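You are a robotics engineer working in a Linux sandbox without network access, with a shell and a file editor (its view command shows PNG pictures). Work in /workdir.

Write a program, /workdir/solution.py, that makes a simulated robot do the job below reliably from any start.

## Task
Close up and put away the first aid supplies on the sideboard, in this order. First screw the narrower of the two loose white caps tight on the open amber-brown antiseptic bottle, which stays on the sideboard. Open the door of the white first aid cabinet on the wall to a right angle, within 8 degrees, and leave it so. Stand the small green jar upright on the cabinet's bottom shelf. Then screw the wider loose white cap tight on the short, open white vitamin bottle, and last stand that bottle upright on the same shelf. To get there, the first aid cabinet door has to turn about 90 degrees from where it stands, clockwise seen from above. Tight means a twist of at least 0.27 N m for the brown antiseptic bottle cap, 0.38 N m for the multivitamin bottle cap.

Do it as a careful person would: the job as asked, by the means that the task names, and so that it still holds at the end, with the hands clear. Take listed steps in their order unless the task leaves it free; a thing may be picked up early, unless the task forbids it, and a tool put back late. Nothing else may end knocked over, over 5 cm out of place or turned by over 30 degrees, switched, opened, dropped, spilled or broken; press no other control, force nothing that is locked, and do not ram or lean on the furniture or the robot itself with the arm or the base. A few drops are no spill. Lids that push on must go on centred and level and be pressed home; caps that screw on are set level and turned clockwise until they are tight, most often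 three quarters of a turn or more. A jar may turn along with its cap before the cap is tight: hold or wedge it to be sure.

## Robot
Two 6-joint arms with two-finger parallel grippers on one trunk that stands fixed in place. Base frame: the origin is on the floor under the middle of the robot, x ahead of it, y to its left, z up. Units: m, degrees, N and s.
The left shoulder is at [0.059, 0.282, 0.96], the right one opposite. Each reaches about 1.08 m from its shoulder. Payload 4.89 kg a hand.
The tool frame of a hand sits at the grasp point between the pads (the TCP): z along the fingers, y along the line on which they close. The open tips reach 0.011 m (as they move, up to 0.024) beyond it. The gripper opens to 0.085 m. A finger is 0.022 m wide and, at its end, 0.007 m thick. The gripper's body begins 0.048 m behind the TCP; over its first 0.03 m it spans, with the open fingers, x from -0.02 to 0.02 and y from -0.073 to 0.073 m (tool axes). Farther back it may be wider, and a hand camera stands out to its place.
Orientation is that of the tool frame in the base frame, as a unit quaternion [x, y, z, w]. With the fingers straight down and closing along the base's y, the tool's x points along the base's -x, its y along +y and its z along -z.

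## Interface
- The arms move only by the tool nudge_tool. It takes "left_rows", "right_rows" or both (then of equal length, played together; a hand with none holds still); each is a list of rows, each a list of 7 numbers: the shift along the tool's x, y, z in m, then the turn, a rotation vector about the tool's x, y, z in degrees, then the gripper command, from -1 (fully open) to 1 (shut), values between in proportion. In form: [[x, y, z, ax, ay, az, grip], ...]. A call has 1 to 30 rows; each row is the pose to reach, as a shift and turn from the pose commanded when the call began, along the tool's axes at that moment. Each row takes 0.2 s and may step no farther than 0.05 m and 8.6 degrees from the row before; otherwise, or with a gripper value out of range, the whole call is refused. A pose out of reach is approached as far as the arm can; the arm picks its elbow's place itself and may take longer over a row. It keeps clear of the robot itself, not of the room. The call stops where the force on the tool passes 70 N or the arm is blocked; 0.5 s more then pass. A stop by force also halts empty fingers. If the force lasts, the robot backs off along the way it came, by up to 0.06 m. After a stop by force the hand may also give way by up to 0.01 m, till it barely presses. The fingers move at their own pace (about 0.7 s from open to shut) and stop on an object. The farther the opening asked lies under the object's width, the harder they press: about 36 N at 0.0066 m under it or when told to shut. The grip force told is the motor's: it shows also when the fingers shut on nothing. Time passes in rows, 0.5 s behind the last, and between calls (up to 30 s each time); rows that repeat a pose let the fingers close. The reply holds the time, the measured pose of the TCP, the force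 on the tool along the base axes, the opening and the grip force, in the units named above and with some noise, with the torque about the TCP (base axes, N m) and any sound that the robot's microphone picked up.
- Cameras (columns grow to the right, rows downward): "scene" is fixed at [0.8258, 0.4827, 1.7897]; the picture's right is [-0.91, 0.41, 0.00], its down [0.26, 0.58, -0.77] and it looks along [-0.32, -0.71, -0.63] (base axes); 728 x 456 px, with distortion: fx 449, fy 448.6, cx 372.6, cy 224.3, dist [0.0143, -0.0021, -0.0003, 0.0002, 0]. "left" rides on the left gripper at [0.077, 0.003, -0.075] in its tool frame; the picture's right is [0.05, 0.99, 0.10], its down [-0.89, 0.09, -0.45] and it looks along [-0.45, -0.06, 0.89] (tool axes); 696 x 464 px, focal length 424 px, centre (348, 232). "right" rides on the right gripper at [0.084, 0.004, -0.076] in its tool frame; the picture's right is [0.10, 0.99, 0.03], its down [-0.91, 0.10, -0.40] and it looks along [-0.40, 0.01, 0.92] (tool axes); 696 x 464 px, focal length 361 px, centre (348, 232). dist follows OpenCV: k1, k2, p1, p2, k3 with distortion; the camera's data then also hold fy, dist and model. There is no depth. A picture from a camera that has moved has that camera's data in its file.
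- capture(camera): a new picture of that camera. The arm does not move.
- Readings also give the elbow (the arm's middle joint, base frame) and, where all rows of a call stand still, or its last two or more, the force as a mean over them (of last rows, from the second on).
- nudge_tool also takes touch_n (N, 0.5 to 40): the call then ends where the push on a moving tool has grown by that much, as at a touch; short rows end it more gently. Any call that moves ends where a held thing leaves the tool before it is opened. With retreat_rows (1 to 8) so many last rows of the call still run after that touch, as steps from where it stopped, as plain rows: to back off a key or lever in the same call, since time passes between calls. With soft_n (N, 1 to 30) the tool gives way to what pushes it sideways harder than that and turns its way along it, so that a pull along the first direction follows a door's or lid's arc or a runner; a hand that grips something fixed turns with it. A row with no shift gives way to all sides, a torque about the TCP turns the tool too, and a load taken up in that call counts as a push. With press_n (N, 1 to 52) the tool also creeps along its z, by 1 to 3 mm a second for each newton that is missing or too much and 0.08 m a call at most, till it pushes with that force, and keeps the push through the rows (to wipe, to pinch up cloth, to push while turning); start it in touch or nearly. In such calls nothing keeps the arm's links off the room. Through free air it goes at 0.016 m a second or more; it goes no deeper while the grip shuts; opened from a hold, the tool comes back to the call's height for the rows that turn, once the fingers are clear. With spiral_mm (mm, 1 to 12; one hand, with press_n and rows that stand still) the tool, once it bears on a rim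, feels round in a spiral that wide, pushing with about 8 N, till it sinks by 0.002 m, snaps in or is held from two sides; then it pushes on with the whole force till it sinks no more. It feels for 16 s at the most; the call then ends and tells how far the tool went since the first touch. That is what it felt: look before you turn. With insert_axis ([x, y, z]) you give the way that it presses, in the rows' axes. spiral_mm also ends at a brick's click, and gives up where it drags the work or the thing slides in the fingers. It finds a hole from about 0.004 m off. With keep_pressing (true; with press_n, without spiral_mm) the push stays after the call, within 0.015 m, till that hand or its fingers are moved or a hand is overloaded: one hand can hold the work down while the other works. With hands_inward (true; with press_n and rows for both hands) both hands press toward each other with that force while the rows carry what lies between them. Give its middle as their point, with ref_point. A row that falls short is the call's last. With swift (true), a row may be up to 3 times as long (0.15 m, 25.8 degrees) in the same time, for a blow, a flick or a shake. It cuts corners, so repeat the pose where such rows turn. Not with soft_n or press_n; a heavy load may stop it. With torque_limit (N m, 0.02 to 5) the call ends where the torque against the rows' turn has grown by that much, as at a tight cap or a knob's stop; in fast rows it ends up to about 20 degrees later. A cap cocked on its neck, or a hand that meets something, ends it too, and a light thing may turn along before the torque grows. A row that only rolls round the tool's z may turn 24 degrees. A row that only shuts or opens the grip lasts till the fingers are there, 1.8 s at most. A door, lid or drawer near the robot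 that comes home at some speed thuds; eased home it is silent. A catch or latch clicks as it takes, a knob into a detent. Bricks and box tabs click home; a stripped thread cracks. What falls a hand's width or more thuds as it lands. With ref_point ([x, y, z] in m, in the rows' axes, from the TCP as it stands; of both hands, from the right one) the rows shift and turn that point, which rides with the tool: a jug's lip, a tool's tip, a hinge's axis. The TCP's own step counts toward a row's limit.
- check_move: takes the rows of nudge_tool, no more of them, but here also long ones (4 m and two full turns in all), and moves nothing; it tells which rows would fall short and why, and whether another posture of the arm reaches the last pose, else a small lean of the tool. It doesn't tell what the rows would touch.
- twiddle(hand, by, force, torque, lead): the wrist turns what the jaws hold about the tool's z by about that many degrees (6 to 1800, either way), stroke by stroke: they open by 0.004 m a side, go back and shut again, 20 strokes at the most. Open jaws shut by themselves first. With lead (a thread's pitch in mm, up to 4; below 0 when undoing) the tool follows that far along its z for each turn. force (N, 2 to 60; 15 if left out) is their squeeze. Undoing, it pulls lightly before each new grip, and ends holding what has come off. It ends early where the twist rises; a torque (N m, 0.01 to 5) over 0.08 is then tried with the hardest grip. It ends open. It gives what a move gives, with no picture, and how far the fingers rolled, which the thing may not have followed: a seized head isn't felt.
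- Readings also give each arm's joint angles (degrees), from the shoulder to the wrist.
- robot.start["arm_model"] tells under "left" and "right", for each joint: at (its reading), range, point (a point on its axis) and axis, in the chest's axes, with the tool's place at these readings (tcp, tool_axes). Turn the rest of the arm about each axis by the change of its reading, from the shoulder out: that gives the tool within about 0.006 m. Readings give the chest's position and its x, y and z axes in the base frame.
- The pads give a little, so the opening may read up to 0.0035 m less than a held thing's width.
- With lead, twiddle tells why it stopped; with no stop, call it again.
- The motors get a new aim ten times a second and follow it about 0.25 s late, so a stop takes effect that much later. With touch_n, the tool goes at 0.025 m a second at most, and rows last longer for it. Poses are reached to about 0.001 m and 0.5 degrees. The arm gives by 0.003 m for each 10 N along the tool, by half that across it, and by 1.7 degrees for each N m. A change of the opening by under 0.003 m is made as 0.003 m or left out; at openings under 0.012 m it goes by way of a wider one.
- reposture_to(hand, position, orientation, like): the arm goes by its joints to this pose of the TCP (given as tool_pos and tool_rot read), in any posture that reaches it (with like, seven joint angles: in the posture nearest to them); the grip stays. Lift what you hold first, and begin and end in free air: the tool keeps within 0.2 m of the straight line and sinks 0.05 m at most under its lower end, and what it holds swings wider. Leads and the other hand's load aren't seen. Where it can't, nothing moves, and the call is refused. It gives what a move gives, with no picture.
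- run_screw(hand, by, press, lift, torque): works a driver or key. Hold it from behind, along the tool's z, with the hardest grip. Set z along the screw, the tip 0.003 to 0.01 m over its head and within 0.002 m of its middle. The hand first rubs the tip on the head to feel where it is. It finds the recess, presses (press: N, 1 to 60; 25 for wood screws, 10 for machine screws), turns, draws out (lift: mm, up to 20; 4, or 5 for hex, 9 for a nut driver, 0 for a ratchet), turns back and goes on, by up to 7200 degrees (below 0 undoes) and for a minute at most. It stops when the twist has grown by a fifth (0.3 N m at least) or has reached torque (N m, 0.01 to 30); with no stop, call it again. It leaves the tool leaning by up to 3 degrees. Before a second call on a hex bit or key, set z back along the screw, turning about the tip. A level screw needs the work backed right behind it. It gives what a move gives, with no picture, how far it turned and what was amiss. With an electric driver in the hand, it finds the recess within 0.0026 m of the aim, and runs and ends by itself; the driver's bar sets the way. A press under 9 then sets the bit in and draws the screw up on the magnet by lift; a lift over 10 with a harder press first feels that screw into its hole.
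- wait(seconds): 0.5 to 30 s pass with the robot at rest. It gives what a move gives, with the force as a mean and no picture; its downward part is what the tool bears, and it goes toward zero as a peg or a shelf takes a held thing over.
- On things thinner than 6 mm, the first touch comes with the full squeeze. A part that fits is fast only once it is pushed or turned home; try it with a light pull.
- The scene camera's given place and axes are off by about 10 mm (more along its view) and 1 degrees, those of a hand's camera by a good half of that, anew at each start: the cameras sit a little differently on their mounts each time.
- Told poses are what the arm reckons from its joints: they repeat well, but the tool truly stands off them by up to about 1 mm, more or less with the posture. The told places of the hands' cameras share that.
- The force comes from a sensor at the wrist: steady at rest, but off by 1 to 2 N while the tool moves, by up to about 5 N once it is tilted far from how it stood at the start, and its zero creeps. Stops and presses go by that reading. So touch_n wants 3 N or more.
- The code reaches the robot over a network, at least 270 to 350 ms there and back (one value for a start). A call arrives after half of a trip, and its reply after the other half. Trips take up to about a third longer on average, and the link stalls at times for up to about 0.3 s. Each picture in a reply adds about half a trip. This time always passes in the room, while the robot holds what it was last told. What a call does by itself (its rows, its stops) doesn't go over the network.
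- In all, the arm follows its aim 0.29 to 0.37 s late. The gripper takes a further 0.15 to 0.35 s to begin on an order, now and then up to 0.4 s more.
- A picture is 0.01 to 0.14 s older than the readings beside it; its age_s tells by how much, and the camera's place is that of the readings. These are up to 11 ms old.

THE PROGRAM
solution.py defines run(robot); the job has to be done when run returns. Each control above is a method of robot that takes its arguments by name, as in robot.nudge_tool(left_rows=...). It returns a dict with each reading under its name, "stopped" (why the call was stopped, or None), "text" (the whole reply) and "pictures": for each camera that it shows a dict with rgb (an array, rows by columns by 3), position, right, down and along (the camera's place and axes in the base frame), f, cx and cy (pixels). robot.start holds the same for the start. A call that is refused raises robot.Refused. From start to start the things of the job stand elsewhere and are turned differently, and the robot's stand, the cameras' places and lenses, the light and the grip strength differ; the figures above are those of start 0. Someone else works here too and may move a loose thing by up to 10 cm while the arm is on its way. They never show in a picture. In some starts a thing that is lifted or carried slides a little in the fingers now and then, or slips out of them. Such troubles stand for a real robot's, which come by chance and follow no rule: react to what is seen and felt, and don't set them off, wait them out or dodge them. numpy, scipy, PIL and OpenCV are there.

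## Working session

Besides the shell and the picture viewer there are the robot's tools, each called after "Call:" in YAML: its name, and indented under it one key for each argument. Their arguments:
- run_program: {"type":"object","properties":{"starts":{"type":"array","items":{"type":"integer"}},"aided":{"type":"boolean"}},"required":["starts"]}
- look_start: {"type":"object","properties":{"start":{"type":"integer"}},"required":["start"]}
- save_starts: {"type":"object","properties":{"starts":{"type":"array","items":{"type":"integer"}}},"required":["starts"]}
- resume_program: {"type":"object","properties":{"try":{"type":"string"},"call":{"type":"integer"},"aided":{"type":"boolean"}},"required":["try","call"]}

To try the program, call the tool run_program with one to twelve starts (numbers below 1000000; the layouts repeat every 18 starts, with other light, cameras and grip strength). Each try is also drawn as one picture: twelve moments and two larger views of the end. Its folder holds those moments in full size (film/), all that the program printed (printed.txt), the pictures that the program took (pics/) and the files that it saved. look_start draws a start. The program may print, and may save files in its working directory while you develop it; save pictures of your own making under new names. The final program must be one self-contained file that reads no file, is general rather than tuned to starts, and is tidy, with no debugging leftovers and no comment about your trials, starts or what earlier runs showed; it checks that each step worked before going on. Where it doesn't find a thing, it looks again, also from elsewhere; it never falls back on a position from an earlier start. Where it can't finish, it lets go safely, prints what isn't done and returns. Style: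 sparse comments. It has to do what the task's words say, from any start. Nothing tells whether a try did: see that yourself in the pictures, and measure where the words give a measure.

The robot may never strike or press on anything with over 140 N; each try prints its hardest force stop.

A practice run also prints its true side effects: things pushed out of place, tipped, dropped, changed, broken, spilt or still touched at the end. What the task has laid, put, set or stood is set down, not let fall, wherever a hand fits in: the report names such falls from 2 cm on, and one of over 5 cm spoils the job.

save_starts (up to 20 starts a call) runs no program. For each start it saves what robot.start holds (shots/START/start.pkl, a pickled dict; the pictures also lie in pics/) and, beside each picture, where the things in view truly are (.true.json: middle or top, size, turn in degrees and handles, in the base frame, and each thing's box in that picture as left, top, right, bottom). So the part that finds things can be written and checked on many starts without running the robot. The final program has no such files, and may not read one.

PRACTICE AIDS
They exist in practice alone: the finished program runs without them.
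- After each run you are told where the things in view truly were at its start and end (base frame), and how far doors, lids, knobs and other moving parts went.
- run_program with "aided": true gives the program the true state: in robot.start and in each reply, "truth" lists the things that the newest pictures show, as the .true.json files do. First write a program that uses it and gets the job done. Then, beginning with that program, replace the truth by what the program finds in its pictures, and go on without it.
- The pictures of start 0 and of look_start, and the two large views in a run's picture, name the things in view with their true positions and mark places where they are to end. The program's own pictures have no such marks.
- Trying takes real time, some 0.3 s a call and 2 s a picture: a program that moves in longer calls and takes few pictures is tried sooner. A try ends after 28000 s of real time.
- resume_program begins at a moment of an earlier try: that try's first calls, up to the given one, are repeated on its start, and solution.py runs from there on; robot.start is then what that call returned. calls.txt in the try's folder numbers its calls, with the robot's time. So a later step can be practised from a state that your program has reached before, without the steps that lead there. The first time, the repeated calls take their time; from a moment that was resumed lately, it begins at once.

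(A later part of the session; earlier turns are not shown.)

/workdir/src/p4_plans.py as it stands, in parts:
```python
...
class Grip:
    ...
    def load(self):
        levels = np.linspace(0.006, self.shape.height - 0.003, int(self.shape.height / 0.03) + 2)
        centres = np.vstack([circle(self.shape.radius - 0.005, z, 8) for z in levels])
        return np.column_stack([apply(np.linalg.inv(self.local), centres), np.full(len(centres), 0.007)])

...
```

```bash
cd /workdir && cat src/p5_motion.py
```

```text
# ---------------------------------------------------------------- robot control

class Driver:
    """Moves the arms and takes pictures, in terms of the room frame."""

    def __init__(self, robot):
        self.robot, start = robot, robot.start
        self.arms = [Arm(name, np.add(start["chest position"], start["arm_model"][name]["point"][0]))
                     for name in ("left", "right")]
        self.room = Room(np.eye(4))
        self.mounts, self.woods = {arm.name: np.eye(4) for arm in self.arms}, {}
        self.read(start)
        self.views = [self.as_view(arm, start["pictures"][arm.name]) for arm in self.arms]
        self.lenses = {arm.name: np.linalg.inv(arm.pose) @ view.pose
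                       for arm, view in zip(self.arms, self.views)}
        for arm in self.arms:
            arm.aim = arm.pose

    def read(self, reply):
        for arm in self.arms:
            told = {key: np.array(reply[f"{arm.name}_{key}"], float)
                    for key in ("tool_pos", "tool_rot", "force", "torque", "width", "joint angles")}
            arm.pose = self.room.robot @ make_pose(Rotation.from_quat(told["tool_rot"]).as_matrix(),
                                                   told["tool_pos"])
            arm.joints, arm.width = np.delete(told["joint angles"], 2) * DEG, float(told["width"])
            arm.force = self.room.robot[:3, :3] @ reply.get(f"{arm.name}_mean force", told["force"])
            arm.torque = self.room.robot[:3, :3] @ told["torque"]
        return reply

    def move_frame(self, origin):
        """Put the room frame at a pose that is given in the present room frame."""
        change = np.linalg.inv(origin)
        self.room = replace(self.room, robot=change @ self.room.robot)
        for arm in self.arms:
            arm.base, arm.pose, arm.aim = change @ arm.base, change @ arm.pose, change @ arm.aim
        for view in self.views:
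            self.place(view)

    def other(self, arm):
        return self.arms[arm is self.arms[0]]

    def space(self, arm, width):
        other = self.other(arm)
        return Space(arm, self.room, width, other.balls(other.joints, tool_balls(round(other.width, 3))))

    def place(self, view):
        return view.place(self.room.robot, self.mounts[view.camera], self.woods.get(view.camera))

    def as_view(self, arm, picture, close_up=False):
        hiding = [arm] if close_up else self.arms
        centres, radii = zip(*(a.balls(a.joints, tool_balls(round(a.width, 3))) for a in hiding))
        centres = apply(np.linalg.inv(self.room.robot), np.vstack(centres))
        return self.place(View(arm.name, picture, (centres, np.concatenate(radii))))

    def capture(self, arm, close_up=False):
        return self.as_view(arm, self.robot.capture(camera=arm.name)["pictures"][arm.name], close_up)

    def play(self, arm, poses, **options):
        """Send poses as rows. Tells whether a stop that the options ask for ended the move."""
        grip = float(np.clip(1 - 2 * arm.opening / OPEN, -1, 1))
        for part in np.array_split(np.array(poses), -(-len(poses) // 30)):
            steps = np.linalg.inv(arm.aim) @ part
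            turns = Rotation.from_matrix(steps[:, :3, :3]).as_rotvec(degrees=True)
            rows = np.column_stack([steps[:, :3, 3], unwound(turns), np.full(len(part), grip)])
            reply = self.read(self.robot.nudge_tool(**{f"{arm.name}_rows": rows.tolist()}, **options))
            short = any("out of reach" in key for key in reply)
            arrived = np.allclose(arm.pose, part[-1], 0, (0.008, 0.008, 0.008, 0.0012))
            arm.aim = part[-1] if arrived and not reply["stopped"] else arm.pose
            if short:
                raise Trouble(f"the {arm.name} arm fell short of its aim")
            if reply["stopped"] and not options:
                raise Trouble(reply["stopped"])
            if reply["stopped"]:
                return True
        return False

    def reposture(self, arm, joints):
        pose = np.linalg.inv(self.room.robot) @ arm.forward(joints)
        try:
            self.read(self.robot.reposture_to(
                hand=arm.name, position=pose[:3, 3].tolist(), like=np.insert(joints / DEG, 2, 0).tolist(),
                orientation=Rotation.from_matrix(pose[:3, :3]).as_quat().tolist()))
        except self.robot.Refused:
            return False
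        arm.aim = arm.pose
        return True

    def set_opening(self, arm, opening):
        if opening != arm.opening:
            arm.opening = opening
            self.play(arm, [arm.aim])

    def follow(self, arm, joints, space=None, detours=3):
        """Go through rows of joints and come to rest; singularities are crossed by the joints.

        Where the arm takes another posture on the way, a new way is sought through `space`.
        """
        joints = np.vstack([joints, joints[-1], joints[-1]])
        singular = (np.abs(posture_measures(np.vstack([arm.joints, joints]))) < 0.95).any(-1)
        for jump, run in itertools.groupby(zip(singular[:-1] | singular[1:], joints), lambda row: row[0]):
            run = np.array([row for _, row in run])
            done = self.reposture(arm, run[-1]) if jump else not self.play(arm, arm.forward(run))
            if not done or np.abs(arm.joints - run[-1]).max() > 16 * DEG:
                if space is None or not detours:
                    raise Trouble(f"the {arm.name} arm does not take the posture planned")
                return self.follow(arm, free_rows(space, joints[-1]), space, detours - 1)
        arm.aim = arm.pose

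    def travel(self, arm, joints, opening):
        """Take the empty hand to these joints by a free way."""
        space = self.space(arm, opening)
        rows = free_rows(space, joints)
        arm.opening = opening
        self.follow(arm, rows, space)

    def line(self, arm, *goals, **options):
        return self.play(arm, np.vstack([blend(a, b, eased(row_count(np.array([a, b]), 0.4)))
                                         for a, b in zip((arm.aim, *goals), goals)]), **options)

    def back_off(self, arm, poses):
        """Go along a straight run of poses as far as the way is free."""
        gaps = self.space(arm, arm.opening).clearance(arm.inverse(poses, posture_of(arm.joints)))
        free = np.logical_and.accumulate(gaps[1:] > max(min(gaps[0], 0.008) - 0.004, -0.03))
        if free.any():
            self.line(arm, poses[free.sum()])

    def creep(self, arm, goal, **options):
        count = int(np.linalg.norm(goal[:3, 3] - arm.aim[:3, 3]) / 0.0015) + 1
        return self.play(arm, blend(arm.aim, goal, np.linspace(0, 1, count + 1)[1:]), **options)

    def viewpoints(self, arm, eye, target, top):
        """Joints that bring the camera near a place, facing a target; the best come first."""
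        count = 2500
        spread = np.linspace(0, 1, count)[:, None] ** 2
        eyes = eye + spread * (RANDOM.normal(size=(count, 3)) * (0.12, 0.12, 0.05)
                               + 0.5 * RANDOM.random((count, 1)) * (arm.base[:3, 3] - eye) * (1, 1, 0))
        along = unit(target - eyes)
        right = unit(np.cross(along, top))
        roll = RANDOM.normal(size=count) * 0.9
        lens = make_pose(np.stack([right, np.cross(along, right), along], -1), eyes) @ yaw_pose(roll)
        past_fingers = small_pose([0, 0, 0, -7 * DEG, 0, 0])
        joints = arm.inverse(lens @ past_fingers @ np.linalg.inv(self.lenses[arm.name]), posture_of(arm.joints))
        links = arm.balls(joints, WRIST_END_BALLS)[0] - eyes[:, None]
        in_picture = ramp(np.sum(unit(links) * along[:, None], -1).max(1), 0.7, 0.95)
        cost = (np.linalg.norm(eyes - eye, axis=1) + 0.04 * np.abs(roll) + 0.5 * in_picture
                + 0.01 * np.linalg.norm(joints - arm.joints, axis=1))
        free = self.space(arm, NARROW).clearance(joints) > 0.03
        if self.room.door:
            sight_lines = np.linspace(eyes, 0.2 * eyes + 0.8 * target, 20)
            free &= self.room.door_distance(sight_lines, self.room.door).min(0) > 0.02
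        return joints[free][np.argsort(cost[free])]

    def look(self, arm, eye, target, top):
        """A picture from about that place, with its upper edge towards `top`; None if out of reach."""
        for joints in self.viewpoints(arm, np.array(eye), np.array(target), np.array(top))[:60:20]:
            with suppress(NoWay):
                self.travel(arm, joints, NARROW)
                return self.capture(arm)
        return None

    def park(self, arm):
        if np.abs(arm.joints - arm.rest).max() > 8 * DEG:
            self.travel(arm, arm.rest, NARROW)


def unwound(turns):
    """Rotation vectors in degrees that run on smoothly past a half turn."""
    turns = turns.copy()
    for k in range(1, len(turns)):
        around = turns[k] - 360 * unit(turns[k])
        if np.linalg.norm(around - turns[k - 1]) < np.linalg.norm(turns[k] - turns[k - 1]):
            turns[k] = around
    return turns


def paced(arm, path, to_joints=np.asarray, pace=1.0):
    """Rows of joints along the corner states of a path, slowing down at each corner."""
    rows = []
    for a, b in zip(path, path[1:]):
        fine = to_joints(np.linspace(a, b, 30))
        if np.isnan(fine).any():
            raise Trouble(f"the way leaves the {arm.name} arm's reach")
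        count = row_count(arm.forward(fine), pace, 29 * np.abs(np.diff(fine, axis=0)).max())
        rows.extend(to_joints(a + (b - a) * eased(count)[:, None]))
    return np.reshape(rows, (-1, 6))


def free_rows(space, goal):
    """Rows of joints along a free way to a goal, slower where the way is narrow."""
    path = joint_path(space, space.arm.joints, goal)
    if path is None:
        raise NoWay(f"the {space.arm.name} arm finds no free way")
    legs, fastest = list(zip(path, path[1:])), 1 if space.load is None else 0.6
    gaps = [space.clearance(np.linspace(*leg, 20)[2:-2]).min() for leg in legs]
    return np.vstack([paced(space.arm, leg, pace=np.interp(gap, (0.018, 0.034), (0.5, fastest)))
                      for leg, gap in zip(legs, gaps)])


def eased(count):
    speed = np.minimum(np.minimum(np.arange(count) + 1, np.arange(count)[::-1] + 0.4), 3)
    return np.cumsum(speed) / speed.sum()


def row_count(poses, pace, joint_sweep=0.0):
    steps = np.linalg.inv(poses[:-1]) @ poses[1:]
    way = len(steps) * np.linalg.norm(steps[:, :3, 3], axis=1).max()
    turn = len(steps) * Rotation.from_matrix(steps[:, :3, :3]).magnitude().max()
    return int(max(way / 0.04, max(turn, joint_sweep) / (7.5 * DEG)) / pace) + 4


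def blend(a, b, shares):
    turn = Rotation.from_matrix(a[:3, :3].T @ b[:3, :3]).as_rotvec()
    return make_pose(a[:3, :3] @ Rotation.from_rotvec(np.outer(shares, turn)).as_matrix(),
                     a[:3, 3] + np.outer(shares, b[:3, 3] - a[:3, 3]))


def resting_joints(arm, other, room):
    """A folded posture well away from the sideboard, the door's swing and the other arm's work."""
    joints = grid(np.arange(-150, 151, 10), [-45, -30], [70, 100], [0], [90], [0]) * DEG
    joints[:, 3] = joints[:, 1] + joints[:, 2]
    joints = joints[posture_measures(joints)[:, 1] > 1.5]
    centres, radii = arm.balls(joints, tool_balls(NARROW))
    lane = np.vstack([np.linspace(other.base[:3, 3], (-0.4, y, 0), 12) for y in (0, 0.45)])
    apart = np.minimum(np.linalg.norm(centres[..., None, :2] - lane[:, :2], axis=-1).min(-1) - 0.15,
                       box_distance(centres, (-0.52, -0.05, -9), (0, 0.55, 9))) - radii
    facing = arm.plane(joints[:, 0])[0] @ unit(((-0.2, 0.3, 0) - arm.base[:3, 3]) * (1, 1, 0))
    score = (np.minimum(apart, 0.2).mean(1) + np.minimum(apart[:, 3:].min(1), 0.15) + 0.01 * facing
             + 20 * np.minimum(Space(arm, room, NARROW, None).clearance(joints), 0.04))
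    return joints[score.argmax()]
```

```bash
cd /workdir && cat src/p6_job.py; cat dev/h.py dev/e9.py dev/mk.sh dev/t39.py
```

```text
# ---------------------------------------------------------------- the job

# Where each camera looks from, at what, and where the top of its picture points.
TABLE_LOOKS = {"left": (((-0.45, 0.75, 0.45), (-0.25, 0.65, 0), (-1, 0, 0)),
                        ((-0.36, 0.55, 0.42), (-0.2, 0.35, 0), (-0.5, 1, 0)),
                        ((-0.55, 0.35, 0.45), (-0.22, 0.33, 0), (-1, 0, 0)),
                        ((-0.38, 0.3, 0.42), (-0.12, 0.33, 0), (-1, -0.5, 0))),
               "right": (((-0.33, -0.1, 0.4), (-0.2, 0.15, 0), (-0.4, -1, 0)),
                         ((-0.38, 0.15, 0.45), (-0.26, 0.16, 0), (-1, 0, 0)),
                         ((-0.4, 0.45, 0.45), (-0.26, 0.48, 0), (-1, 0.5, 0)),
                         ((-0.6, 0.15, 0.38), (-0.2, 0.25, 0), (-1, 0, 0)))}
DOOR_LOOKS = {"left": ((-0.72, 0.45, 0.5), (-0.15, 0.2, 0.53), -LEFT),
              "right": ((-0.72, 0.0, 0.5), (-0.15, 0.2, 0.53), -LEFT)}
OPEN_DOOR_LOOK = ((-0.75, -0.05, 0.5), (-0.25, 0.33, 0.5), -LEFT)
SHELF_LOOK = ((-0.5, 0.2, 0.44), (-0.08, 0.25, 0.37), -LEFT)

SQUEEZE, ATTEMPTS = 0.013, 5


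class Job(Driver):
    def __init__(self, robot):
        super().__init__(robot)
        self.turned, self.tight, self.shelved = {BROWN_THREAD: 0, VITAMIN_THREAD: 0}, set(), {}
        self.tours, self.dropped = 0, set()
        self.trail = []  # earlier places of the antiseptic bottle, each with the turn that restores it

    def steps(self):
        return [("finding the supplies", self.survey),
                ("capping the antiseptic bottle", lambda: self.cap(BROWN_THREAD)),
                ("leaving the antiseptic bottle in its place", self.put_back),
                ("getting the jar within reach", lambda: self.plan(Planner.staging, JAR, VITAMIN_THREAD.closed)),
                ("opening the cabinet", self.open_door),
                ("finding room on the shelf", self.check_shelf),
                ("putting the green jar away", lambda: self.shelve(JAR, VITAMIN_THREAD.closed)),
                ("capping the vitamin bottle", lambda: self.cap(VITAMIN_THREAD)),
                ("putting the vitamin bottle away", lambda: self.shelve(VITAMIN_THREAD.closed)),
                ("checking that the door still stands open", self.open_door)]

    def attempt(self, step):
        for count in range(ATTEMPTS):
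            try:
                if count and self.room.hinge is not None:
                    self.recover()
                return step()
            except (Trouble, self.robot.Refused) as trouble:
                NOTE("trouble", self, trouble)
                if count == ATTEMPTS - 1:
                    raise

    # Looking

    def tour(self, with_door=False):
        """Pictures of the sideboard and the door; later tours take them from other places."""
        table, door, stray = [], [], 0.04 * (self.tours > 0)
        self.tours += 1
        for arm in self.arms:
            self.park(self.other(arm))
            table += [self.look(arm, eye + RANDOM.normal(size=3) * (stray, stray, 0), *aim)
                      for eye, *aim in TABLE_LOOKS[arm.name]]
            door += [self.look(arm, *DOOR_LOOKS[arm.name])] if with_door else []
        return list(filter(None, table)), list(filter(None, door))

    def survey(self):
        if self.arms[0].rest is None:
            self.move_frame(find_sideboard(self.views))
        for arm in self.arms:
            arm.rest = resting_joints(arm, self.other(arm), self.room)
        table, door = self.tour(with_door=True)
        self.views = table + door
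        corrections, points = calibrate(self.views)
        self.mounts = {name: mount @ corrections[name] for name, mount in self.mounts.items()}
        self.move_frame(refine_sideboard([self.place(view) for view in self.views], points))
        self.woods = wood_tones(table)
        self.room = replace(self.room, hinge=find_cabinet(door))
        self.find_things(table)
        self.views = door

    def find_things(self, views):
        """Map the sideboard anew. Gives the states of the things that have fallen over."""
        views = [self.place(view).mask(*self.room.door_balls()) for view in views]
        things = {JAR: find_thing(views, JAR)}
        for thread in self.turned:
            things |= find_bottle(views, thread, thread in self.tight)
        fallen = {shape: state for shape in self.dropped if (state := find_fallen(views, shape)) is not None}
        things |= {shape: state[:3] for shape, state in fallen.items()}
        things = {shape: foot for shape, foot in things.items() if foot is not None and shape not in self.shelved}
        ends = [(shape, apply(yaw_pose(state[3], state[:3]), share * shape.height * AHEAD))
                for shape, state in fallen.items() for share in (-0.3, 0.4)]
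        clutter = distance_field(map_clutter(views, [*things.items(), *ends]))
        self.room = replace(self.room, things=things | self.shelved, clutter=clutter)
        NOTE("things", self)
        NOTE("fallen", list(fallen.values()))
        return fallen

    def recover(self):
        for arm in sorted(self.arms, key=lambda arm: -arm.pose[2, 3]):
            if arm.pose[2, 3] < 0.18:
                self.back_off(arm, shifted(arm.aim, vector(0, 0, np.linspace(0, 0.2 - arm.pose[2, 3], 12))))
        for arm in self.arms * 2:
            with suppress(NoWay):
                self.park(arm)
        self.check_door()
        for shape, state in self.find_things(self.tour()[0]).items():
            self.transfer(*self.plan(Planner.righting, shape, state))

    def look_with_either(self, look, name):
        for arm in self.arms[::-1]:
            self.park(self.other(arm))
            if view := self.look(arm, *look):
                return view
        raise Trouble(f"the {name} cannot be seen")

    def sight(self, view, shape, foot, stance=np.eye(4)):
        """Where a picture shows a thing that ought to be at this place."""
        pose, agreement = fit_thing([view], shape, shifted(stance, foot))
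        NOTE("sight", self, view, shape, pose, agreement, foot)
        error = (pose[:3, 3] - stance[:3, 3] - foot) * (1, 1, 0)
        if agreement < 0.42 or is_gone(view, shape, foot + error, stance):
            raise Trouble(f"the {shape.name} is not where it should be")
        # A level view tells distance poorly, so small shifts along it are not believed.
        ray = unit(foot + shape.height / 2 * UP - view.eye)
        along, doubt = unit(ray * (1, 1, 0)), 0.004 * ramp(abs(ray[2]), 0.6, 0.2)
        return foot + error - along * np.clip(error @ along, -doubt, doubt)

    # Handling

    def holds(self, arm, radius):
        return 1.62 * radius < arm.width < 2 * radius + 0.004

    def clasp(self, arm, radius, name):
        self.set_opening(arm, 2 * radius - SQUEEZE)
        if not self.holds(arm, radius):
            NOTE("clasp", arm.width, 2 * radius)
            raise Trouble(f"the {arm.name} hand has missed the {name}")

    @contextmanager
    def hand_at(self, hand, state):
        """Move in from the standoff; let go and draw back afterwards, whatever happens."""
        arm = hand.arm
        try:
            self.line(arm, hand.pose(state, STANDOFF - 0.02), hand.pose(state))
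            yield state
        finally:
            self.set_opening(arm, hand.opening)
            away = np.linalg.inv(hand.pose(state)) @ hand.pose(state, np.linspace(0, STANDOFF, 8))
            self.back_off(arm, arm.aim @ away)

    def reach(self, move, foot=None):
        arm, shape = move.grip.arm, move.grip.shape
        self.travel(arm, move.grip.joints(move.start, STANDOFF), move.grip.opening)
        view = self.capture(arm, close_up=True)
        stance = yaw_pose(move.start[3]) @ shape.fallen if move.grip.fallen else np.eye(4)
        foot = self.sight(view, shape, self.room.where(shape) if foot is None else foot, stance)
        for other, place in self.room.things.items():
            if other is not shape and is_gone(view, other, place):
                raise Trouble(f"the {other.name} has been moved")
        return self.hand_at(move.grip, np.append(foot, move.start[3]))

    @contextmanager
    def carrying(self, grip, legs):
        """Grip a thing and carry it, checking the grip as it rises. After trouble it is brought back."""
        arm, shape = grip.arm, grip.shape
        space = Planner(self.arms, self.room).carrying(grip)
        parts = [paced(arm, *leg, pace=0.6) for leg in legs]
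        self.clasp(arm, grip.radius, shape.name)
        width = arm.width
        try:
            NOTE("held", self, grip)
            for rows, (_, to_joints) in zip(parts, legs):
                if len(rows):
                    self.follow(arm, rows, space if to_joints is np.asarray else None)
                if abs(arm.width - width) > 0.003:
                    raise Trouble(f"the {shape.name} has slipped")
            NOTE("held", self, grip)
            yield
            if not self.holds(arm, grip.radius):
                raise Trouble(f"the {shape.name} has slipped out")
        except (Trouble, self.robot.Refused):
            NOTE("held", self, grip)
            self.dropped |= {shape} - {NARROW_CAP, WIDE_CAP}
            self.read(self.robot.wait(seconds=0.5))
            if self.holds(arm, grip.radius):
                self.bring_back(space, np.vstack(parts), 0.04 if abs(arm.width - width) > 0.003 else 0.02)
            raise

    def bring_back(self, space, rows, lift):
        """Retrace a carry, keeping that far over its start, and lower the thing till it stands."""
        arm = space.arm
        start = arm.forward(rows[0])
        rows = rows[np.linalg.norm(rows - arm.joints, axis=1).argmin()::-1]
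        poses = arm.forward(rows)
        lacking = start[2, 3] + lift - poses[:, 2, 3]
        higher = arm.inverse(shifted(poses, vector(0, 0, lacking)), posture_of(rows[-1]))
        rows = np.where((lacking[:, None] > 0) & np.isfinite(higher[lacking > 0]).all(), higher, rows)
        with suppress(Trouble, self.robot.Refused):
            if self.line(arm, arm.forward(rows[0]), touch_n=10):
                return
            self.follow(arm, rows, space)
        if arm.width > arm.opening + 0.002:
            self.creep(arm, shifted(arm.aim, (start[2, 3] - 0.007 - arm.aim[2, 3]) * UP), touch_n=4)

    def set_down(self, move, state):
        grip, arm, shape, legs = move.arrival or move.grip, move.grip.arm, move.grip.shape, move.legs(state)
        into_cabinet, tracked = move.goal[2] > 0, shape.name == BROWN.name
        if into_cabinet:
            legs[-1][0].pop()
        try:
            with self.carrying(grip, legs):
                if into_cabinet and self.creep(arm, grip.pose(move.path[-1]), touch_n=5):
                    raise Trouble(f"the {shape.name} has met the cabinet")
                if not self.creep(arm, grip.pose(raised(move.goal, -0.009)), touch_n=4):
                    raise Trouble(f"the {shape.name} finds no footing")
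        finally:
            now = grip.state(arm.pose, move.goal)
            if tracked:
                self.trail = [earlier + (0, 0, 0, state[3] - now[3]) for earlier in self.trail + [state * (1, 1, 0, 0)]]
        NOTE("lower", ((now - move.goal) * 1000)[:3].round(1))
        self.room = self.room.with_thing(shape, (*now[:2], move.goal[2]))
        if into_cabinet:
            self.shelved[shape] = self.room.where(shape)
        return now

    def transfer(self, move):
        arm, shape = move.grip.arm, move.grip.shape
        self.park(self.other(arm))
        with self.reach(move) as state:
            self.set_down(move, state)
        foot = self.sight(self.capture(arm, close_up=True), shape, self.room.where(shape))
        self.room = self.room.with_thing(shape, foot)

    def plan(self, step, *details):
        """The moves of a step, after making the shifts that prepare it."""
        plan = step(Planner(self.arms, self.room), *details)
        NOTE("plan", plan)
        if plan is None:
            raise Trouble("no free way was found")
        for move in plan[0]:
            self.transfer(move)
        return plan[1]

    # Capping

    def cap(self, thread):
        if thread in self.tight:
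            return
        bring, *fetches, turn = self.plan(Planner.capping, thread)
        holder, bottle = bring.grip.arm, bring.grip.shape
        self.park(self.other(holder))
        with self.reach(bring) as state:
            if bring.path:
                state = self.set_down(bring, state)
                self.set_opening(holder, bring.grip.opening)
            self.clasp(holder, bottle.radius, bottle.name)
            self.room = self.room.with_thing(bottle, bring.grip.state(holder.pose, state)[:3] * (1, 1, 0))
            for fetch in fetches:
                with self.reach(fetch) as lying:
                    self.seat(thread, fetch, lying)
            with self.reach(turn, self.room.where(thread.closed) + thread.seat * UP) as seated:
                self.screw(thread, turn, seated)
            self.tight.add(thread)
            if thread is BROWN_THREAD and bring.path:
                self.park(self.other(holder))
                self.set_down(bring.undone(thread.closed), state)

    def seat(self, thread, move, state):
        """Carry a cap over its bottle, see how both stand, and feel it down onto the neck."""
        grip, arm = move.grip, move.grip.arm
        with self.carrying(grip, move.legs(state)):
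            view = self.capture(arm, close_up=True)
            foot = self.room.where(thread.bottle)
            bottle, agreement = fit_thing([view], thread.bottle, make_pose(place=foot))
            NOTE("sight", self, view, thread.bottle, bottle, agreement, foot)
            foot = bottle[:3, 3] if agreement > 0.42 else foot
            held = arm.pose @ np.linalg.inv(grip.local)
            cap, agreement = fit_thing([view], thread.cap, held, (0.008, 0.001, 0.006))
            NOTE("sight", self, view, thread.cap, cap, agreement, held[:3, 3])
            if agreement < 0.35:
                raise Trouble(f"the {thread.cap.name} sits askew in the fingers")
            goal = np.append(foot + thread.seat * UP + held[:3, 3] - cap[:3, 3], move.goal[3])

            def height():
                return grip.state(arm.pose, goal)[2] - goal[2]

            self.line(arm, grip.pose(raised(goal, thread.bottle.height - thread.seat + 0.008)))
            touched = self.creep(arm, grip.pose(raised(goal, -0.008)), touch_n=4)
            NOTE("touch", ((grip.state(arm.pose, goal) - goal) * 1000)[:3].round(1))
            if height() > 0.001:
                self.play(arm, [arm.aim] * 3, press_n=8, spiral_mm=7, insert_axis=(-arm.aim[2, :3]).tolist())
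                NOTE("spiral", ((grip.state(arm.pose, goal) - goal) * 1000)[:3].round(1))
            if height() > 0.004 or not touched:
                raise Trouble(f"the {thread.cap.name} does not go onto the neck")
        self.room = self.room.without(thread.bottle, thread.cap).with_thing(thread.closed, foot)
        self.turned[thread] = 0

    def screw(self, thread, move, state):
        """Turn a cap stroke by stroke till it is tight. One that binds early is backed off first."""
        grip, arm = move.grip, move.grip.arm
        helix, sweep = np.array([0, 0, -PITCH / (2 * np.pi), -1]), move.start[3] - move.goal[3]
        for _ in range(int(8 * np.pi / sweep)):
            start = raised(state, helix[2] * min(self.turned[thread], 3 * np.pi))
            stroke = start + np.outer(np.arange(0, sweep + DEG, 5 * DEG), helix)
            self.regrip(grip, stroke, 0)
            idle = arm.torque[2]
            binds = self.play(arm, grip.pose(stroke[1:]), torque_limit=0.2) or arm.torque[2] - idle > 0.2
            now = grip.state(arm.pose, stroke.mean(0))
            self.turned[thread] += start[3] - now[3]
            if binds and self.turned[thread] < 120 * DEG:
                NOTE("cocked", round(self.turned[thread] / DEG), (arm.torque[2] - idle).round(2))
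                self.follow(arm, paced(arm, [now, start], grip.joints))
                self.regrip(grip, stroke, -1)
                self.play(arm, grip.pose(stroke[::-1]), torque_limit=1)
                self.turned[thread] = 0
            elif binds and self.tighten(arm, now[:3], idle + 2 * thread.twist):
                NOTE("tight", round(self.turned[thread] / DEG), now[2].round(4), (arm.torque[2] - idle).round(2))
                return
        raise Trouble(f"the {thread.cap.name} does not get tight")

    def regrip(self, grip, stroke, end):
        self.set_opening(grip.arm, grip.opening)
        self.follow(grip.arm, paced(grip.arm, [grip.state(grip.arm.pose, stroke.mean(0)), stroke[end]], grip.joints))
        self.clasp(grip.arm, grip.shape.radius, grip.shape.name)

    def tighten(self, arm, centre, torque):
        for _ in range(10):
            if arm.torque[2] <= torque:
                self.play(arm, [yaw_pose(-2 * DEG, centre) @ shifted(arm.aim, -centre)])
        return arm.torque[2] > torque

    def put_back(self):
        """Return the antiseptic bottle to its place and heading, by way of earlier places if need be."""
        bottle = BROWN_THREAD.closed
        for _ in range(3):
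            if not self.trail or (np.linalg.norm(self.room.where(bottle) - self.trail[0][:3]) < 0.03
                                  and abs(wrapped(self.trail[0][3])) < 15 * DEG):
                return
            self.transfer(*self.plan(Planner.returning, bottle, self.trail))
        raise Trouble(f"the {bottle.name} is not back in its place")

    # The cabinet

    def check_door(self):
        if self.room.door:
            view = self.look_with_either(OPEN_DOOR_LOOK, "door")
            self.room = replace(self.room, door=find_door_angle(view, self.room.hinge, self.room.door))
            NOTE("angle", (self.room.door / DEG).round(1), view.eye.round(2))

    def open_door(self):
        for _ in range(5):
            self.check_door()
            if abs(self.room.door - DOOR_TARGET) < 4 * DEG:
                return
            swing = Planner(self.arms, self.room).opening(DOOR_TARGET)
            if swing is None:
                raise Trouble("no hand can swing the door")
            NOTE("swing", swing[0].arm.name, swing[0].posture, swing[0].pushes, (swing[1][[0, -1]] / DEG).round().tolist())
            self.swing_door(*swing)
        raise Trouble("the door does not stay at a right angle")

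    def swing_door(self, swing, states):
        arm, shares = swing.arm, eased(3 * len(states) + 4) * (len(states) - 1)
        rows = np.column_stack([np.interp(shares, range(len(states)), column) for column in states.T])
        poses = swing.pose(rows)
        self.park(self.other(arm))
        self.travel(arm, swing.joints(states[0], STANDOFF), swing.opening)
        with self.hand_at(swing, states[0]):
            if not swing.pushes:
                self.clasp(arm, KNOB_RADIUS, "knob")
            try:
                self.play(arm, poses)
            finally:
                reached = np.linalg.norm(poses[:, :3, 3] - arm.pose[:3, 3], axis=1).argmin()
                self.room = replace(self.room, door=rows[reached, 0])

    def check_shelf(self):
        view = self.look_with_either(SHELF_LOOK, "shelf")
        self.room = replace(self.room, shelf_boxes=shelf_contents(view, self.room.hinge))
        NOTE("shelf", view.eye.round(2), [(round(low[1], 3), round(top[1], 3)) for low, top in self.room.shelf_boxes])

    def shelve(self, shape, later=None):
        if shape in self.shelved:
            view = self.look_with_either(SHELF_LOOK, "shelf")
            self.shelved[shape] = self.sight(view, shape, self.shelved.pop(shape))
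        else:
            self.transfer(*self.plan(Planner.shelving, shape, later))


def run(robot):
    job = Job(robot)
    steps = job.steps()
    try:
        while steps:
            job.attempt(steps[0][1])
            steps.pop(0)
        print("Both bottles are capped, the cabinet stands open and the supplies are on its bottom shelf.")
    except (Trouble, robot.Refused) as trouble:
        print(f"Stopped: {trouble}. Not done: {', '.join(name for name, _ in steps)}.")

import pickle,time,traceback,io,glob,os
np.set_printoptions(precision=4,suppress=True,linewidth=200)
TRUE={BROWN.name:'brown antiseptic bottle',VITAMIN.name:'multivitamin bottle',JAR.name:'green balm jar',NARROW_CAP.name:'brown antiseptic bottle cap',WIDE_CAP.name:'multivitamin bottle cap'}
STD=('tool_pos','tool_rot','_force','_torque','_width','joint angles','elbow','chest','pictures','text','truth','clock','joints allow','so far','stopped in row','mean force')
class Tap:
    def __init__(s,r): s.r=r;s.start=r.start;s.Refused=r.Refused;s.truth={};s.shots=[];s.last=r.start;s.note(r.start);s.n=0;s.loud=False;s.calls={}
    def note(s,o):
        t=o.get('truth') or []
        for x in (t['things'] if isinstance(t,dict) else t): s.truth[x['name']]=x
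        if 'left_tool_pos' in o: s.last=o
        return o
    def __getattr__(s,k):
        f=getattr(s.r,k)
        def g(**a):
            s.n+=1;o=s.note(f(**a));s.calls[s.n]=(k,a,{q:v for q,v in o.items() if q not in('pictures','text','truth')});x={q:str(v).split('; the commanded')[0] for q,v in o.items() if v is not None and not any(w in q for w in STD)}
            if x and (s.loud or not any(w in x.get('stopped','') for w in('as was asked','it sank and','amount asked')) or len(x)>1+('it sank' in x['stopped'])): say('#',s.n,k,x,loud=True)
            return o
        return g
    def capture(s,camera):
        s.n+=1;o=s.note(s.r.capture(camera=camera));p=dict(o['pictures'][camera]);p.update(n=s.n,cam=camera,read={k:v for k,v in s.last.items() if k not in('pictures','text','truth','arm_model')},truth=dict(s.truth));s.shots.append(p);return o
    def save(s):
        pickle.dump((dict(s.start),s.shots),open('shots.pkl','wb'));pickle.dump(s.calls,open('rec.pkl','wb'));open('log.txt','w').write('\n'.join(LOG)+'\n')
def true_foot(job,shape):
    t=job.robot.truth.get(TRUE[shape.name])
    if t: return apply(job.room.robot,np.array([*t['centre'][:2],t['foot_top_z'][0]])),t.get('tilt'),t.get('yaw')
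    return np.full(3,np.nan),None,None
LOG=[]
def say(*a,loud=False):
    t=' '.join(' '.join(str(x).split()) for x in a);LOG.append(t)
    if loud: print(t[:160])
def NOTE(kind,*a):
    if kind=='sight':
        job,view,shape,pose,agr,foot=a;tf,tilt,_=true_foot(job,shape);job.robot.shots[-1].update(shape=shape.name,foot=foot,closed=shape.height)
        wood=max(colour_score([view],replace(s,colour='wood',coloured_from=0),f[None])[0][0] for s,f in job.room.things.items())
        say(f'sight #{job.robot.n} {shape.name} agr {agr:.2f} wood {wood:.2f} off',((pose[:3,3]-foot)*1e3).round(1),'err',((pose[:3,3]-tf)*1e3).round(1),tilt)
    elif kind=='trouble': say('TROUBLE #',a[0].robot.n,str(a[1])[:200],loud=True);keep(a[0],f't{a[0].robot.n}')
    elif kind=='things': say('things',[(s.name[:4],(f*1e3).round().astype(int).tolist(),np.linalg.norm((f-true_foot(a[0],s)[0])*1e3).round(1)) for s,f in a[0].room.things.items()])
    elif kind=='held':
        job,g=a
        if not job.robot.truth: return say('held #',job.robot.n,g.arm.width)
        job.capture(g.arm);job.robot.shots[-1].update(held=g.shape.name,closed=g.shape.height,local=g.local);tf,tilt,_=true_foot(job,g.shape)
        say('held #',job.robot.n,(apply(g.local@np.linalg.inv(g.arm.pose),tf)*1e3).round(1),tilt,g.arm.width)
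    elif kind=='plan': say('plan',ps(a[0]))
    else: say(kind,*a)
def gs(g):
    z=g.local[:3,2];return f"{g.arm.name[0]}{tuple(g.posture)} p{round(np.arcsin(-z[2])/DEG)}{'+' if g.local[1,1]<0 else '-'}"
def ms(m): return f"{gs(m.grip)} y{round(m.start[3]/DEG)}>{round(m.goal[3]/DEG)} {m.goal[:2].round(2)} d{np.linalg.norm((m.goal-m.start)[:2]):.2f}"
def ps(p): return 'NONE' if p is None else ' | '.join(['S:'+ms(m) for m in p[0]]+[ms(m) for m in p[1]])
SHAPES={'B':BROWN,'V':VITAMIN,'J':JAR,'n':NARROW_CAP,'w':WIDE_CAP,'Bc':BROWN_THREAD.closed,'Vc':VITAMIN_THREAD.closed}
def keep(job,name,**more):
    class P(pickle.Pickler):
        def persistent_id(s,o):
            if isinstance(o,Shape): return 'S'+[k for k,v in SHAPES.items() if v==o][0]
            if isinstance(o,Thread): return 'CBROWN_THREAD' if o==BROWN_THREAD else 'CVITAMIN_THREAD'
            if isinstance(o,Arm): return 'A'+o.name
            if isinstance(o,type) and o in (Room,Grip,Move,Swing): return 'C'+o.__name__
    room=replace(job.room,clutter=None if job.room.clutter is None else np.packbits(job.room.clutter<0))
    with open(name+'.pkl','wb') as f: P(f).dump(dict(room=room,arms=[dict(a.__dict__) for a in job.arms],job={k:v for k,v in job.__dict__.items() if k not in('robot','arms','views','room')},more=more))
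    say('kept',name,'call',job.robot.n,'t',round(job.robot.last['clock']))
def restore(job,path):
    class U(pickle.Unpickler):
        def persistent_load(s,k): return SHAPES[k[1:]] if k[0]=='S' else job.arms[k=='Aright'] if k[0]=='A' else globals()[k[1:]]
    d=U(open(path,'rb')).load();r=d['room'];job.__dict__.update(d['job'])
    job.room=replace(r,clutter=None if r.clutter is None else distance_field(np.unpackbits(r.clutter)[:np.prod(FIELD_CELLS)].reshape(FIELD_CELLS).astype(bool)))
    for a,x in zip(job.arms,d['arms']): a.__dict__.update(x)
    return d['more']
def resumed(robot,path):
    robot=Tap(robot);j=Job.__new__(Job);j.robot=robot;j.arms=[Arm('left',[.06,.42,.96]),Arm('right',[.06,-.42,.96])];j.views=[]
    more=restore(j,'/workdir/runs/'+path);j.read(robot.start);return robot,j,more

def run(robot):
    robot=Tap(robot);j=Job(robot);ok='FAILED'
    try:
        for k,(name,step) in enumerate(j.steps()):
            j.attempt(step);keep(j,f'k{k}')
        ok='DONE'
    except Exception: LOG.append(traceback.format_exc());print(''.join(traceback.format_exc().splitlines(True)[-1:]))
    finally: robot.save()
    print(ok,k,'cpu',round(time.process_time()))
#!/bin/bash
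# usage: mk.sh RUN/state.pkl firststep laststep 'python prelude'
cat > /workdir/dev/e11.py <<F

def run(robot):
    robot,j,more=resumed(robot,'$1');ok='FAILED';k=None
    for a,v in dict(dropped=set(),tours=1).items(): j.__dict__.setdefault(a,v)
    try:
        $4
        for k,(name,step) in list(enumerate(j.steps()))[$2:$3+1]:
            j.attempt(step);keep(j,f'k{k}')
        ok='DONE'
    except Exception: LOG.append(traceback.format_exc());print(''.join(traceback.format_exc().splitlines(True)[-3:]))
    finally: robot.save()
    print(ok,k,'cpu',round(time.process_time()))
F
/workdir/dev/build.sh dev/h.py dev/e11.py
from lib import *
def tilts(run):
    R=pickle.load(open(f'/workdir/runs/{run}/rec.pkl','rb'));H=[int(l.split()[2]) for l in open(f'/workdir/runs/{run}/log.txt') if l.startswith('held')];a,b=H[-2:];prev=R[max(m for m in R if m<=a)];h='left' if 'left_rows' in prev[1] else 'right'
    up=Rotation.from_quat(prev[2][h+'_tool_rot']).inv().apply(UP);out=[];prev=prev[2]
    for n in range(a+1,b+1):
        if n not in R: continue
        k,x,o=R[n];r=Rotation.from_quat(prev[h+'_tool_rot'])*Rotation.from_rotvec(np.array(x[h+'_rows'])[:,3:6],degrees=True) if k=='nudge_tool' else Rotation.from_quat([o[h+'_tool_rot']])
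        out.append(round(np.arccos(r.apply(up)[:,2].clip(-1,1)).max()/DEG));prev=o
    return max(out),prev[h+'_width']
for f in sorted(glob.glob('/workdir/runs/0[23]*/k8.pkl')): t=tilts(f.split('/')[3]);print(f.split('/')[3][1:].replace('start',''),*t,end='; ')
```

```bash
cd /workdir && ls runs/030_start349 | head -30; cat runs/030_start349/printed.txt | cut -c1-200; tail -32 runs/030_start349/log.txt | cut -c1-200; python3 - <<'E'
import json,glob
for f in sorted(glob.glob('shots/7/pics/*.true.json')):
    d=json.load(open(f)); t=d['things'] if isinstance(d,dict) else d
    print(f,[x['name'] for x in t])
E
```

```text
calls.txt
film
film.png
k0.pkl
k1.pkl
k2.pkl
k3.pkl
k4.pkl
k5.pkl
k6.pkl
k7.pkl
k8.pkl
k9.pkl
log.txt
pics
printed.txt
rec.pkl
shots.pkl
solution.py
t108.pkl
TROUBLE # 108 the door's outline is unclear
DONE 9 cpu 171
sight #158 green jar agr 0.81 wood 0.00 off [2.3 1. 0. ] err [nan nan nan] None
held # 160 0.0421
held # 162 0.0421
lower [ 0.7 0. -0.4]
sight #169 green jar agr 0.87 wood 0.06 off [ 0.1 -0.8 0. ] err [nan nan nan] None
kept k6 call 169 t 663
plan S:r(1, 1) p8+ y130>130 [-0.33 0.34] d0.29 | l(-1, 1) p15+ y-20>-20 [-0.33 0.34] d0.00 | r(1, 1) p90- y130>180 [-0.33 0.34] d0.19 | r(1, 1) p90- y30>-70 [-0.33 0.34] d0.00
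sight #173 vitamin bottle agr 0.75 wood 0.00 off [-0. 2.3 0. ] err [nan nan nan] None
held # 175 0.0481
held # 178 0.0481
lower [-0.6 0.1 0.8]
sight #182 vitamin bottle agr 0.78 wood 0.00 off [0.3 0.8 0. ] err [nan nan nan] None
sight #190 vitamin bottle agr 0.87 wood 0.01 off [-0. -1.8 0. ] err [nan nan nan] None
sight #195 wide cap agr 0.74 wood 0.00 off [ 0. -0.3 0. ] err [nan nan nan] None
held # 197 0.0432
held # 199 0.0432
sight #200 vitamin bottle agr 0.57 wood 0.00 off [5.7 0.5 0. ] err [nan nan nan] None
sight #200 wide cap agr 0.77 wood 0.00 off [-0. -0.6 -1.1] err [nan nan nan] None
touch [-0. -0.5 10.5]
spiral [-4. -1.1 -0.7]
sight #208 wide cap agr 0.60 wood 0.00 off [-3.9 0. 0. ] err [nan nan nan] None
tight 270 0.0826 1.09
kept k7 call 226 t 883
plan r(-1, 1) p15+ y0>0 [-0.09 0.15] d0.30
sight #235 vitamin bottle agr 0.79 wood 0.06 off [-1.4 -1.8 0. ] err [nan nan nan] None
held # 237 0.0471
held # 239 0.0471
lower [ 0.5 -0.2 -0.2]
sight #245 vitamin bottle agr 0.75 wood 0.00 off [-0.5 -0.9 0. ] err [nan nan nan] None
kept k8 call 245 t 967
angle 91.2 [-0.54 0.17 0.54]
kept k9 call 247 t 972
shots/7/pics/000_left.true.json ['brown antiseptic bottle', 'first aid cabinet door', 'green balm jar', 'multivitamin bottle']
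shots/7/pics/000_right.true.json ['brown antiseptic bottle', 'first aid cabinet door', 'green balm jar', 'multivitamin bottle']
shots/7/pics/000_scene.true.json ['brown antiseptic bottle', 'first aid cabinet door', 'green balm jar', 'multivitamin bottle']
```

```bash
cd /workdir && cat dev/lib.py dev/t30.py dev/v.py dev/ed.py; cat dev/mockall.sh
```

```text
import sys,pickle,json,time,glob,os
sys.path.insert(0,'/workdir/dev')
from mont import mont
for _f in sorted(glob.glob('/workdir/src/p*.py')): exec(compile(open(_f).read(),_f,'exec'))
np.set_printoptions(precision=4,suppress=True,linewidth=200)
def start(s): return pickle.load(open(f'/workdir/shots/{s}/start.pkl','rb'))
HINGE=np.array([-.147,.429,.322])
def true_frame(s):
    "pose of robot base in room frame"
    T={t['name']:t for t in json.load(open(f'/workdir/shots/{s%18}/pics/000_scene.true.json'))['things']}
    d=T['first aid cabinet door'];v=np.array(d['handles'][0])-d['pivot'];yaw=np.arctan2(v[1],v[0])+94.65*DEG
    W=yaw_pose(yaw,[*d['pivot'][:2],T['green balm jar']['foot_top_z'][0]])@make_pose(place=-HINGE*[1,1,0])
    return np.linalg.inv(W),T
def arms_for(F):
    A=[Arm('left',[.06,.42,.96]),Arm('right',[.06,-.42,.96])]
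    for a in A: a.base=F@a.base_on_robot
    return A
NAMES={'brown antiseptic bottle':BROWN,'multivitamin bottle':VITAMIN,'green balm jar':JAR,'brown antiseptic bottle cap':NARROW_CAP,'multivitamin bottle cap':WIDE_CAP}
def survey_file(s): return f'/workdir/runs/{"012" if s==6 or s>8 else "010"}_start{s}/shots.pkl'
class Stub:
    def __init__(s,st): s.start=st
def load(f,cls=None):
    st,shots=pickle.load(open(f,'rb'))[:2];d=(cls or Driver)(Stub(st));d.move_frame(find_sideboard(d.views));d.truth={}
    for p in shots:
        d.read(p['read']);d.views.append(d.as_view(d.arms[p['cam']=='right'],p));d.truth.update(p['truth'])
    d.shots=shots
    return d
def exact_frame(d):
    T=d.truth;x=T['first aid cabinet door'];v=np.array(x['handles'][0])-x['pivot'];yaw=np.arctan2(v[1],v[0])+(94.65+x['now'])*DEG
    return np.linalg.inv(yaw_pose(yaw,[*x['pivot'][:2],T['brown antiseptic bottle']['foot_top_z'][0]])@make_pose(place=-HINGE*[1,1,0]))
def survey(s,cls=None):
    d=load(survey_file(s),cls);m,R=pickle.load(open(f'/tmp/cal{s}.pkl','rb'));d.mounts=m;d.move_frame(d.room.robot@np.linalg.inv(R));d.views=d.views[2:]
    d.woods=wood_tones(d.views);[d.place(v) for v in d.views]
    d.true={NAMES[n]:apply(R,np.array(t['centre']))*[1,1,0] for n,t in d.truth.items() if n in NAMES}
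    return d
def crop(v,pts,size=380,pad=14,gain=1.5,dots=True):
    px=v.project(pts);c=(px.min(0)+px.max(0))/2;h=np.ptp(px,axis=0).max()/2+pad;k=size/2/h
    M=np.array([[k,0,size/2-k*c[0]],[0,k,size/2-k*c[1]]]);im=cv2.warpAffine(np.clip(v.rgb*float(gain),0,255).astype(np.uint8),M,(size,size),flags=cv2.INTER_CUBIC)
    if dots:
        for p in px: cv2.circle(im,tuple(np.rint((M[:,:2]@p+M[:,2])*4).astype(int).tolist()),3,(255,0,255),-1,cv2.LINE_AA,2)
    return im
def feet(s): F=pickle.load(open(f'/tmp/feet{s}.pkl','rb'));return {sh:F[sh.name] for sh in NAMES.values()}
def scene(s):
    F,T=true_frame(s);A=arms_for(F);things,f=pickle.load(open(f'/workdir/dev/maps/map{s}.pkl','rb'))
    f=np.unpackbits(f)[:np.prod(FIELD_CELLS)].reshape(FIELD_CELLS).astype(bool);f[:,:58]=0;f[:45,:160,4:]=0
    room=Room(F,HINGE,0.,distance_field(f),{sh:things[sh.name] for sh in NAMES.values()},(((.05,-.115,0),(.13,-.035,.12)),))
    for a,b in (A,A[::-1]): a.rest=resting_joints(a,b,Room(F))
    return A,room
def gs(g): 
    z=g.local[:3,2];return f"{g.arm.name[0]}{g.posture} p{round(np.arcsin(-z[2])/DEG)}{'+' if g.local[1,1]<0 else '-'}"
def ms(m): return 'NONE' if m is None else f"{gs(m.grip)} y{round(m.start[3]/DEG)}>{round(m.goal[3]/DEG)} {m.goal[:2].round(2)} d{np.linalg.norm((m.goal-m.start)[:2]):.2f} n{len(m.path)} z{max([p[2] for p in m.path]+[0]):.2f}"
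exec(open('/workdir/dev/h.py').read().replace('def ms(','def ms2(').replace('def ps(','def ps2('))
def revive(path):
    j=Job.__new__(Job);j.arms=arms_for(np.eye(4));j.views=[];j.more=restore(j,'/workdir/runs/'+path);return j
def shots_of(j,run):
    out={}
    for p in pickle.load(open(f'/workdir/runs/{run}/shots.pkl','rb'))[1]:
        j.read(p['read']);v=j.as_view(j.arms[p['cam']=='right'],p,'shape' in p or 'held' in p);v.p=p;v.tool=j.arms[p['cam']=='right'].pose;out[p['n']]=v
        v.true={n:apply(j.room.robot,np.array([*p['truth'][k]['centre'][:2],p['truth'][k]['foot_top_z'][0]])) for n,k in TRUE.items() if k in p['truth']}
    return out
def why(sp,q):
    if not np.isfinite(q).all(): return 'ik'
    own=tool_balls(sp.width);c,r=sp.arm.balls(q,own if sp.load is None else np.vstack([own,sp.load]));R=sp.room
    G={f'box{i}':box_distance(c,*b) for i,b in enumerate(R.boxes)};G.update(loose=R.loose_distance(c),trunk=R.trunk_distance(c)-.01,door=R.door_distance(c,R.door))
    if sp.other is not None: G['other']=(cdist(c,sp.other[0])-sp.other[1]).min(1)-GUARD
    k=min(G,key=lambda k:(G[k]-r).min());return f'{k}/b{(G[k]-r).argmin()}:{(G[k]-r).min()*1e3:.0f}'
from lib import *
def show(run,st,calls):
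    j=revive(f'{run}/{st}.pkl');R=pickle.load(open(f'/workdir/runs/{run}/rec.pkl','rb'));print(run,'door',j.room.door/DEG)
    for n in calls:
        if n not in R: continue
        k,a,o=R[n];j.read(o);arm=j.arms['right_rows' in a or a.get('hand')=='right']
        print(n,k,arm.name,len(a.get(arm.name+'_rows',[])),(arm.joints/DEG).round(),arm.pose[:3,3].round(3),j.space(arm,arm.width).clearance(arm.joints[None]).round(3),o['stopped'] and o['stopped'][:20])
    return j
if __name__=='__main__':
    show('029_start312','k7',range(270,283));show('029_start312','k6',range(170,175));show('029_start313','k3',range(118,125))
import sys,pickle,numpy as np
sys.path.insert(0,'/workdir/dev')
from mont import mont
sh=pickle.load(open(f'/workdir/runs/{sys.argv[1]}/shots.pkl','rb'))[1];ns=list(map(int,sys.argv[2:]))
print([p['n'] for p in sh])
ims=[np.clip(p['rgb']*1.3,0,255).astype(np.uint8) for p in sh if p['n'] in ns]
mont(ims,'/workdir/view/a.png',min(len(ims),3 if len(ims)>4 else 2),None,.55 if len(ims)>4 else .7)
def sub(path,pairs):
    s=open(path).read()
    for a,b in pairs:
        assert a in s,(path,a)
        s=s.replace(a,b)
    open(path,'w').write(s)
def between(path,a,b,new):
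    s=open(path).read();i=s.index(a);j=s.index(b,i) if b else len(s);open(path,'w').write(s[:i]+new+s[j:])
P1,P2,P3,P4,P5,P6=sorted(__import__('glob').glob('/workdir/src/p*.py'))
#!/bin/bash
cd /workdir/dev; export OMP_NUM_THREADS=1 OPENBLAS_NUM_THREADS=1
(python3 t17.py ${1:-0 6 10 1 2 3 4 5 8} > /tmp/m1.txt 2>&1 &  python3 t17.py ${2:-7 9 11 12 13 14 15 16 17} > /tmp/m2.txt 2>&1; wait); grep -hE "cpu|rror|Trouble:|NoWay:" /tmp/m1.txt /tmp/m2.txt | cut -c1-70 | tr '\n' ';'
```

```bash
cd /workdir && ls runs/030_start349/film runs/030_start349/pics | head -50; ls runs | grep -E "start(7|25|43|205|313|331|349)$"; for r in runs/*; do s=${r##*start}; if [ $((s%18)) = 7 ] && [ -f $r/k8.pkl ]; then echo $r; grep -E "^plan|touch|spiral|tight" $r/log.txt | tail -6 | cut -c1-220; fi; done
```

```text
runs/030_start349/film:
00_0s.png
01_29s.png
02_51s.png
03_128s.png
04_170s.png
05_211s.png
06_265s.png
07_331s.png
08_439s.png
09_623s.png
10_788s.png
11_973s.png

runs/030_start349/pics:
000_left.json
000_left.png
000_right.json
000_right.png
000_scene.json
000_scene.png
005_left.json
005_left.png
007_left.json
007_left.png
010_left.json
010_left.png
012_left.json
012_left.png
015_left.json
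015_left.png
025_right.json
025_right.png
028_right.json
028_right.png
030_right.json
030_right.png
033_right.json
033_right.png
035_right.json
035_right.png
041_right.json
041_right.png
051_right.json
051_right.png
062_left.json
062_left.png
069_right.json
069_right.png
075_right.json
010_start7
019_start7
025_start7
029_start313
030_start331
030_start349
runs/025_start7
plan S:r(1, 1) p36- y30>-20 [-0.33 0.34] d0.33 | l(-1, 1) p15+ y-30>-30 [-0.33 0.34] d0.00 | r(1, 1) p80- y-20>0 [-0.33 0.34] d0.19 | r(1, 1) p90- y20>-80 [-0.33 0.34] d0.00
plan S:r(1, 1) p25+ y130>130 [-0.33 0.28] d0.23 | l(-1, 1) p8+ y-20>-20 [-0.33 0.28] d0.00 | r(1, 1) p90- y-100>-60 [-0.33 0.28] d0.13 | r(1, 1) p90- y40>-80 [-0.33 0.28] d0.00
touch [-0.3 0.2 9.7]
spiral [ 0.8 -1.4 -1.7]
tight 263 0.0833 1.21
plan r(1, 1) p28- y90>6 [-0.09 0.16] d0.27
runs/029_start313
plan r(-1, 1) p21+ y0>0 [-0.09 0.25] d0.23
plan S:r(1, 1) p25+ y130>130 [-0.33 0.28] d0.23 | l(-1, 1) p8+ y-20>-20 [-0.33 0.28] d0.00 | r(1, 1) p90- y-100>-60 [-0.33 0.28] d0.13 | r(1, 1) p90- y40>-80 [-0.33 0.28] d0.00
touch [0. 0.6 9.4]
spiral [ 2.2 -1.5 -2. ]
tight 270 0.0821 1.12
plan r(1, 1) p28- y90>0 [-0.09 0.16] d0.27
runs/030_start331
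plan r(-1, 1) p21+ y0>0 [-0.09 0.26] d0.22
plan S:r(1, 1) p8+ y130>130 [-0.33 0.34] d0.29 | l(-1, 1) p8+ y-10>-10 [-0.33 0.34] d0.00 | r(1, 1) p90- y130>180 [-0.33 0.34] d0.19 | r(1, 1) p90- y50>-70 [-0.33 0.34] d0.00
touch [ 0. 0.7 10.8]
spiral [-1.2 0.7 -0.7]
tight 271 0.083 0.87
plan r(1, 1) p28- y100>0 [-0.09 0.17] d0.30
runs/030_start349
plan r(-1, 1) p21+ y50>0 [-0.09 0.24] d0.23
plan S:r(1, 1) p8+ y130>130 [-0.33 0.34] d0.29 | l(-1, 1) p15+ y-20>-20 [-0.33 0.34] d0.00 | r(1, 1) p90- y130>180 [-0.33 0.34] d0.19 | r(1, 1) p90- y30>-70 [-0.33 0.34] d0.00
touch [-0. -0.5 10.5]
spiral [-4. -1.1 -0.7]
tight 270 0.0826 1.09
plan r(-1, 1) p15+ y0>0 [-0.09 0.15] d0.30
```

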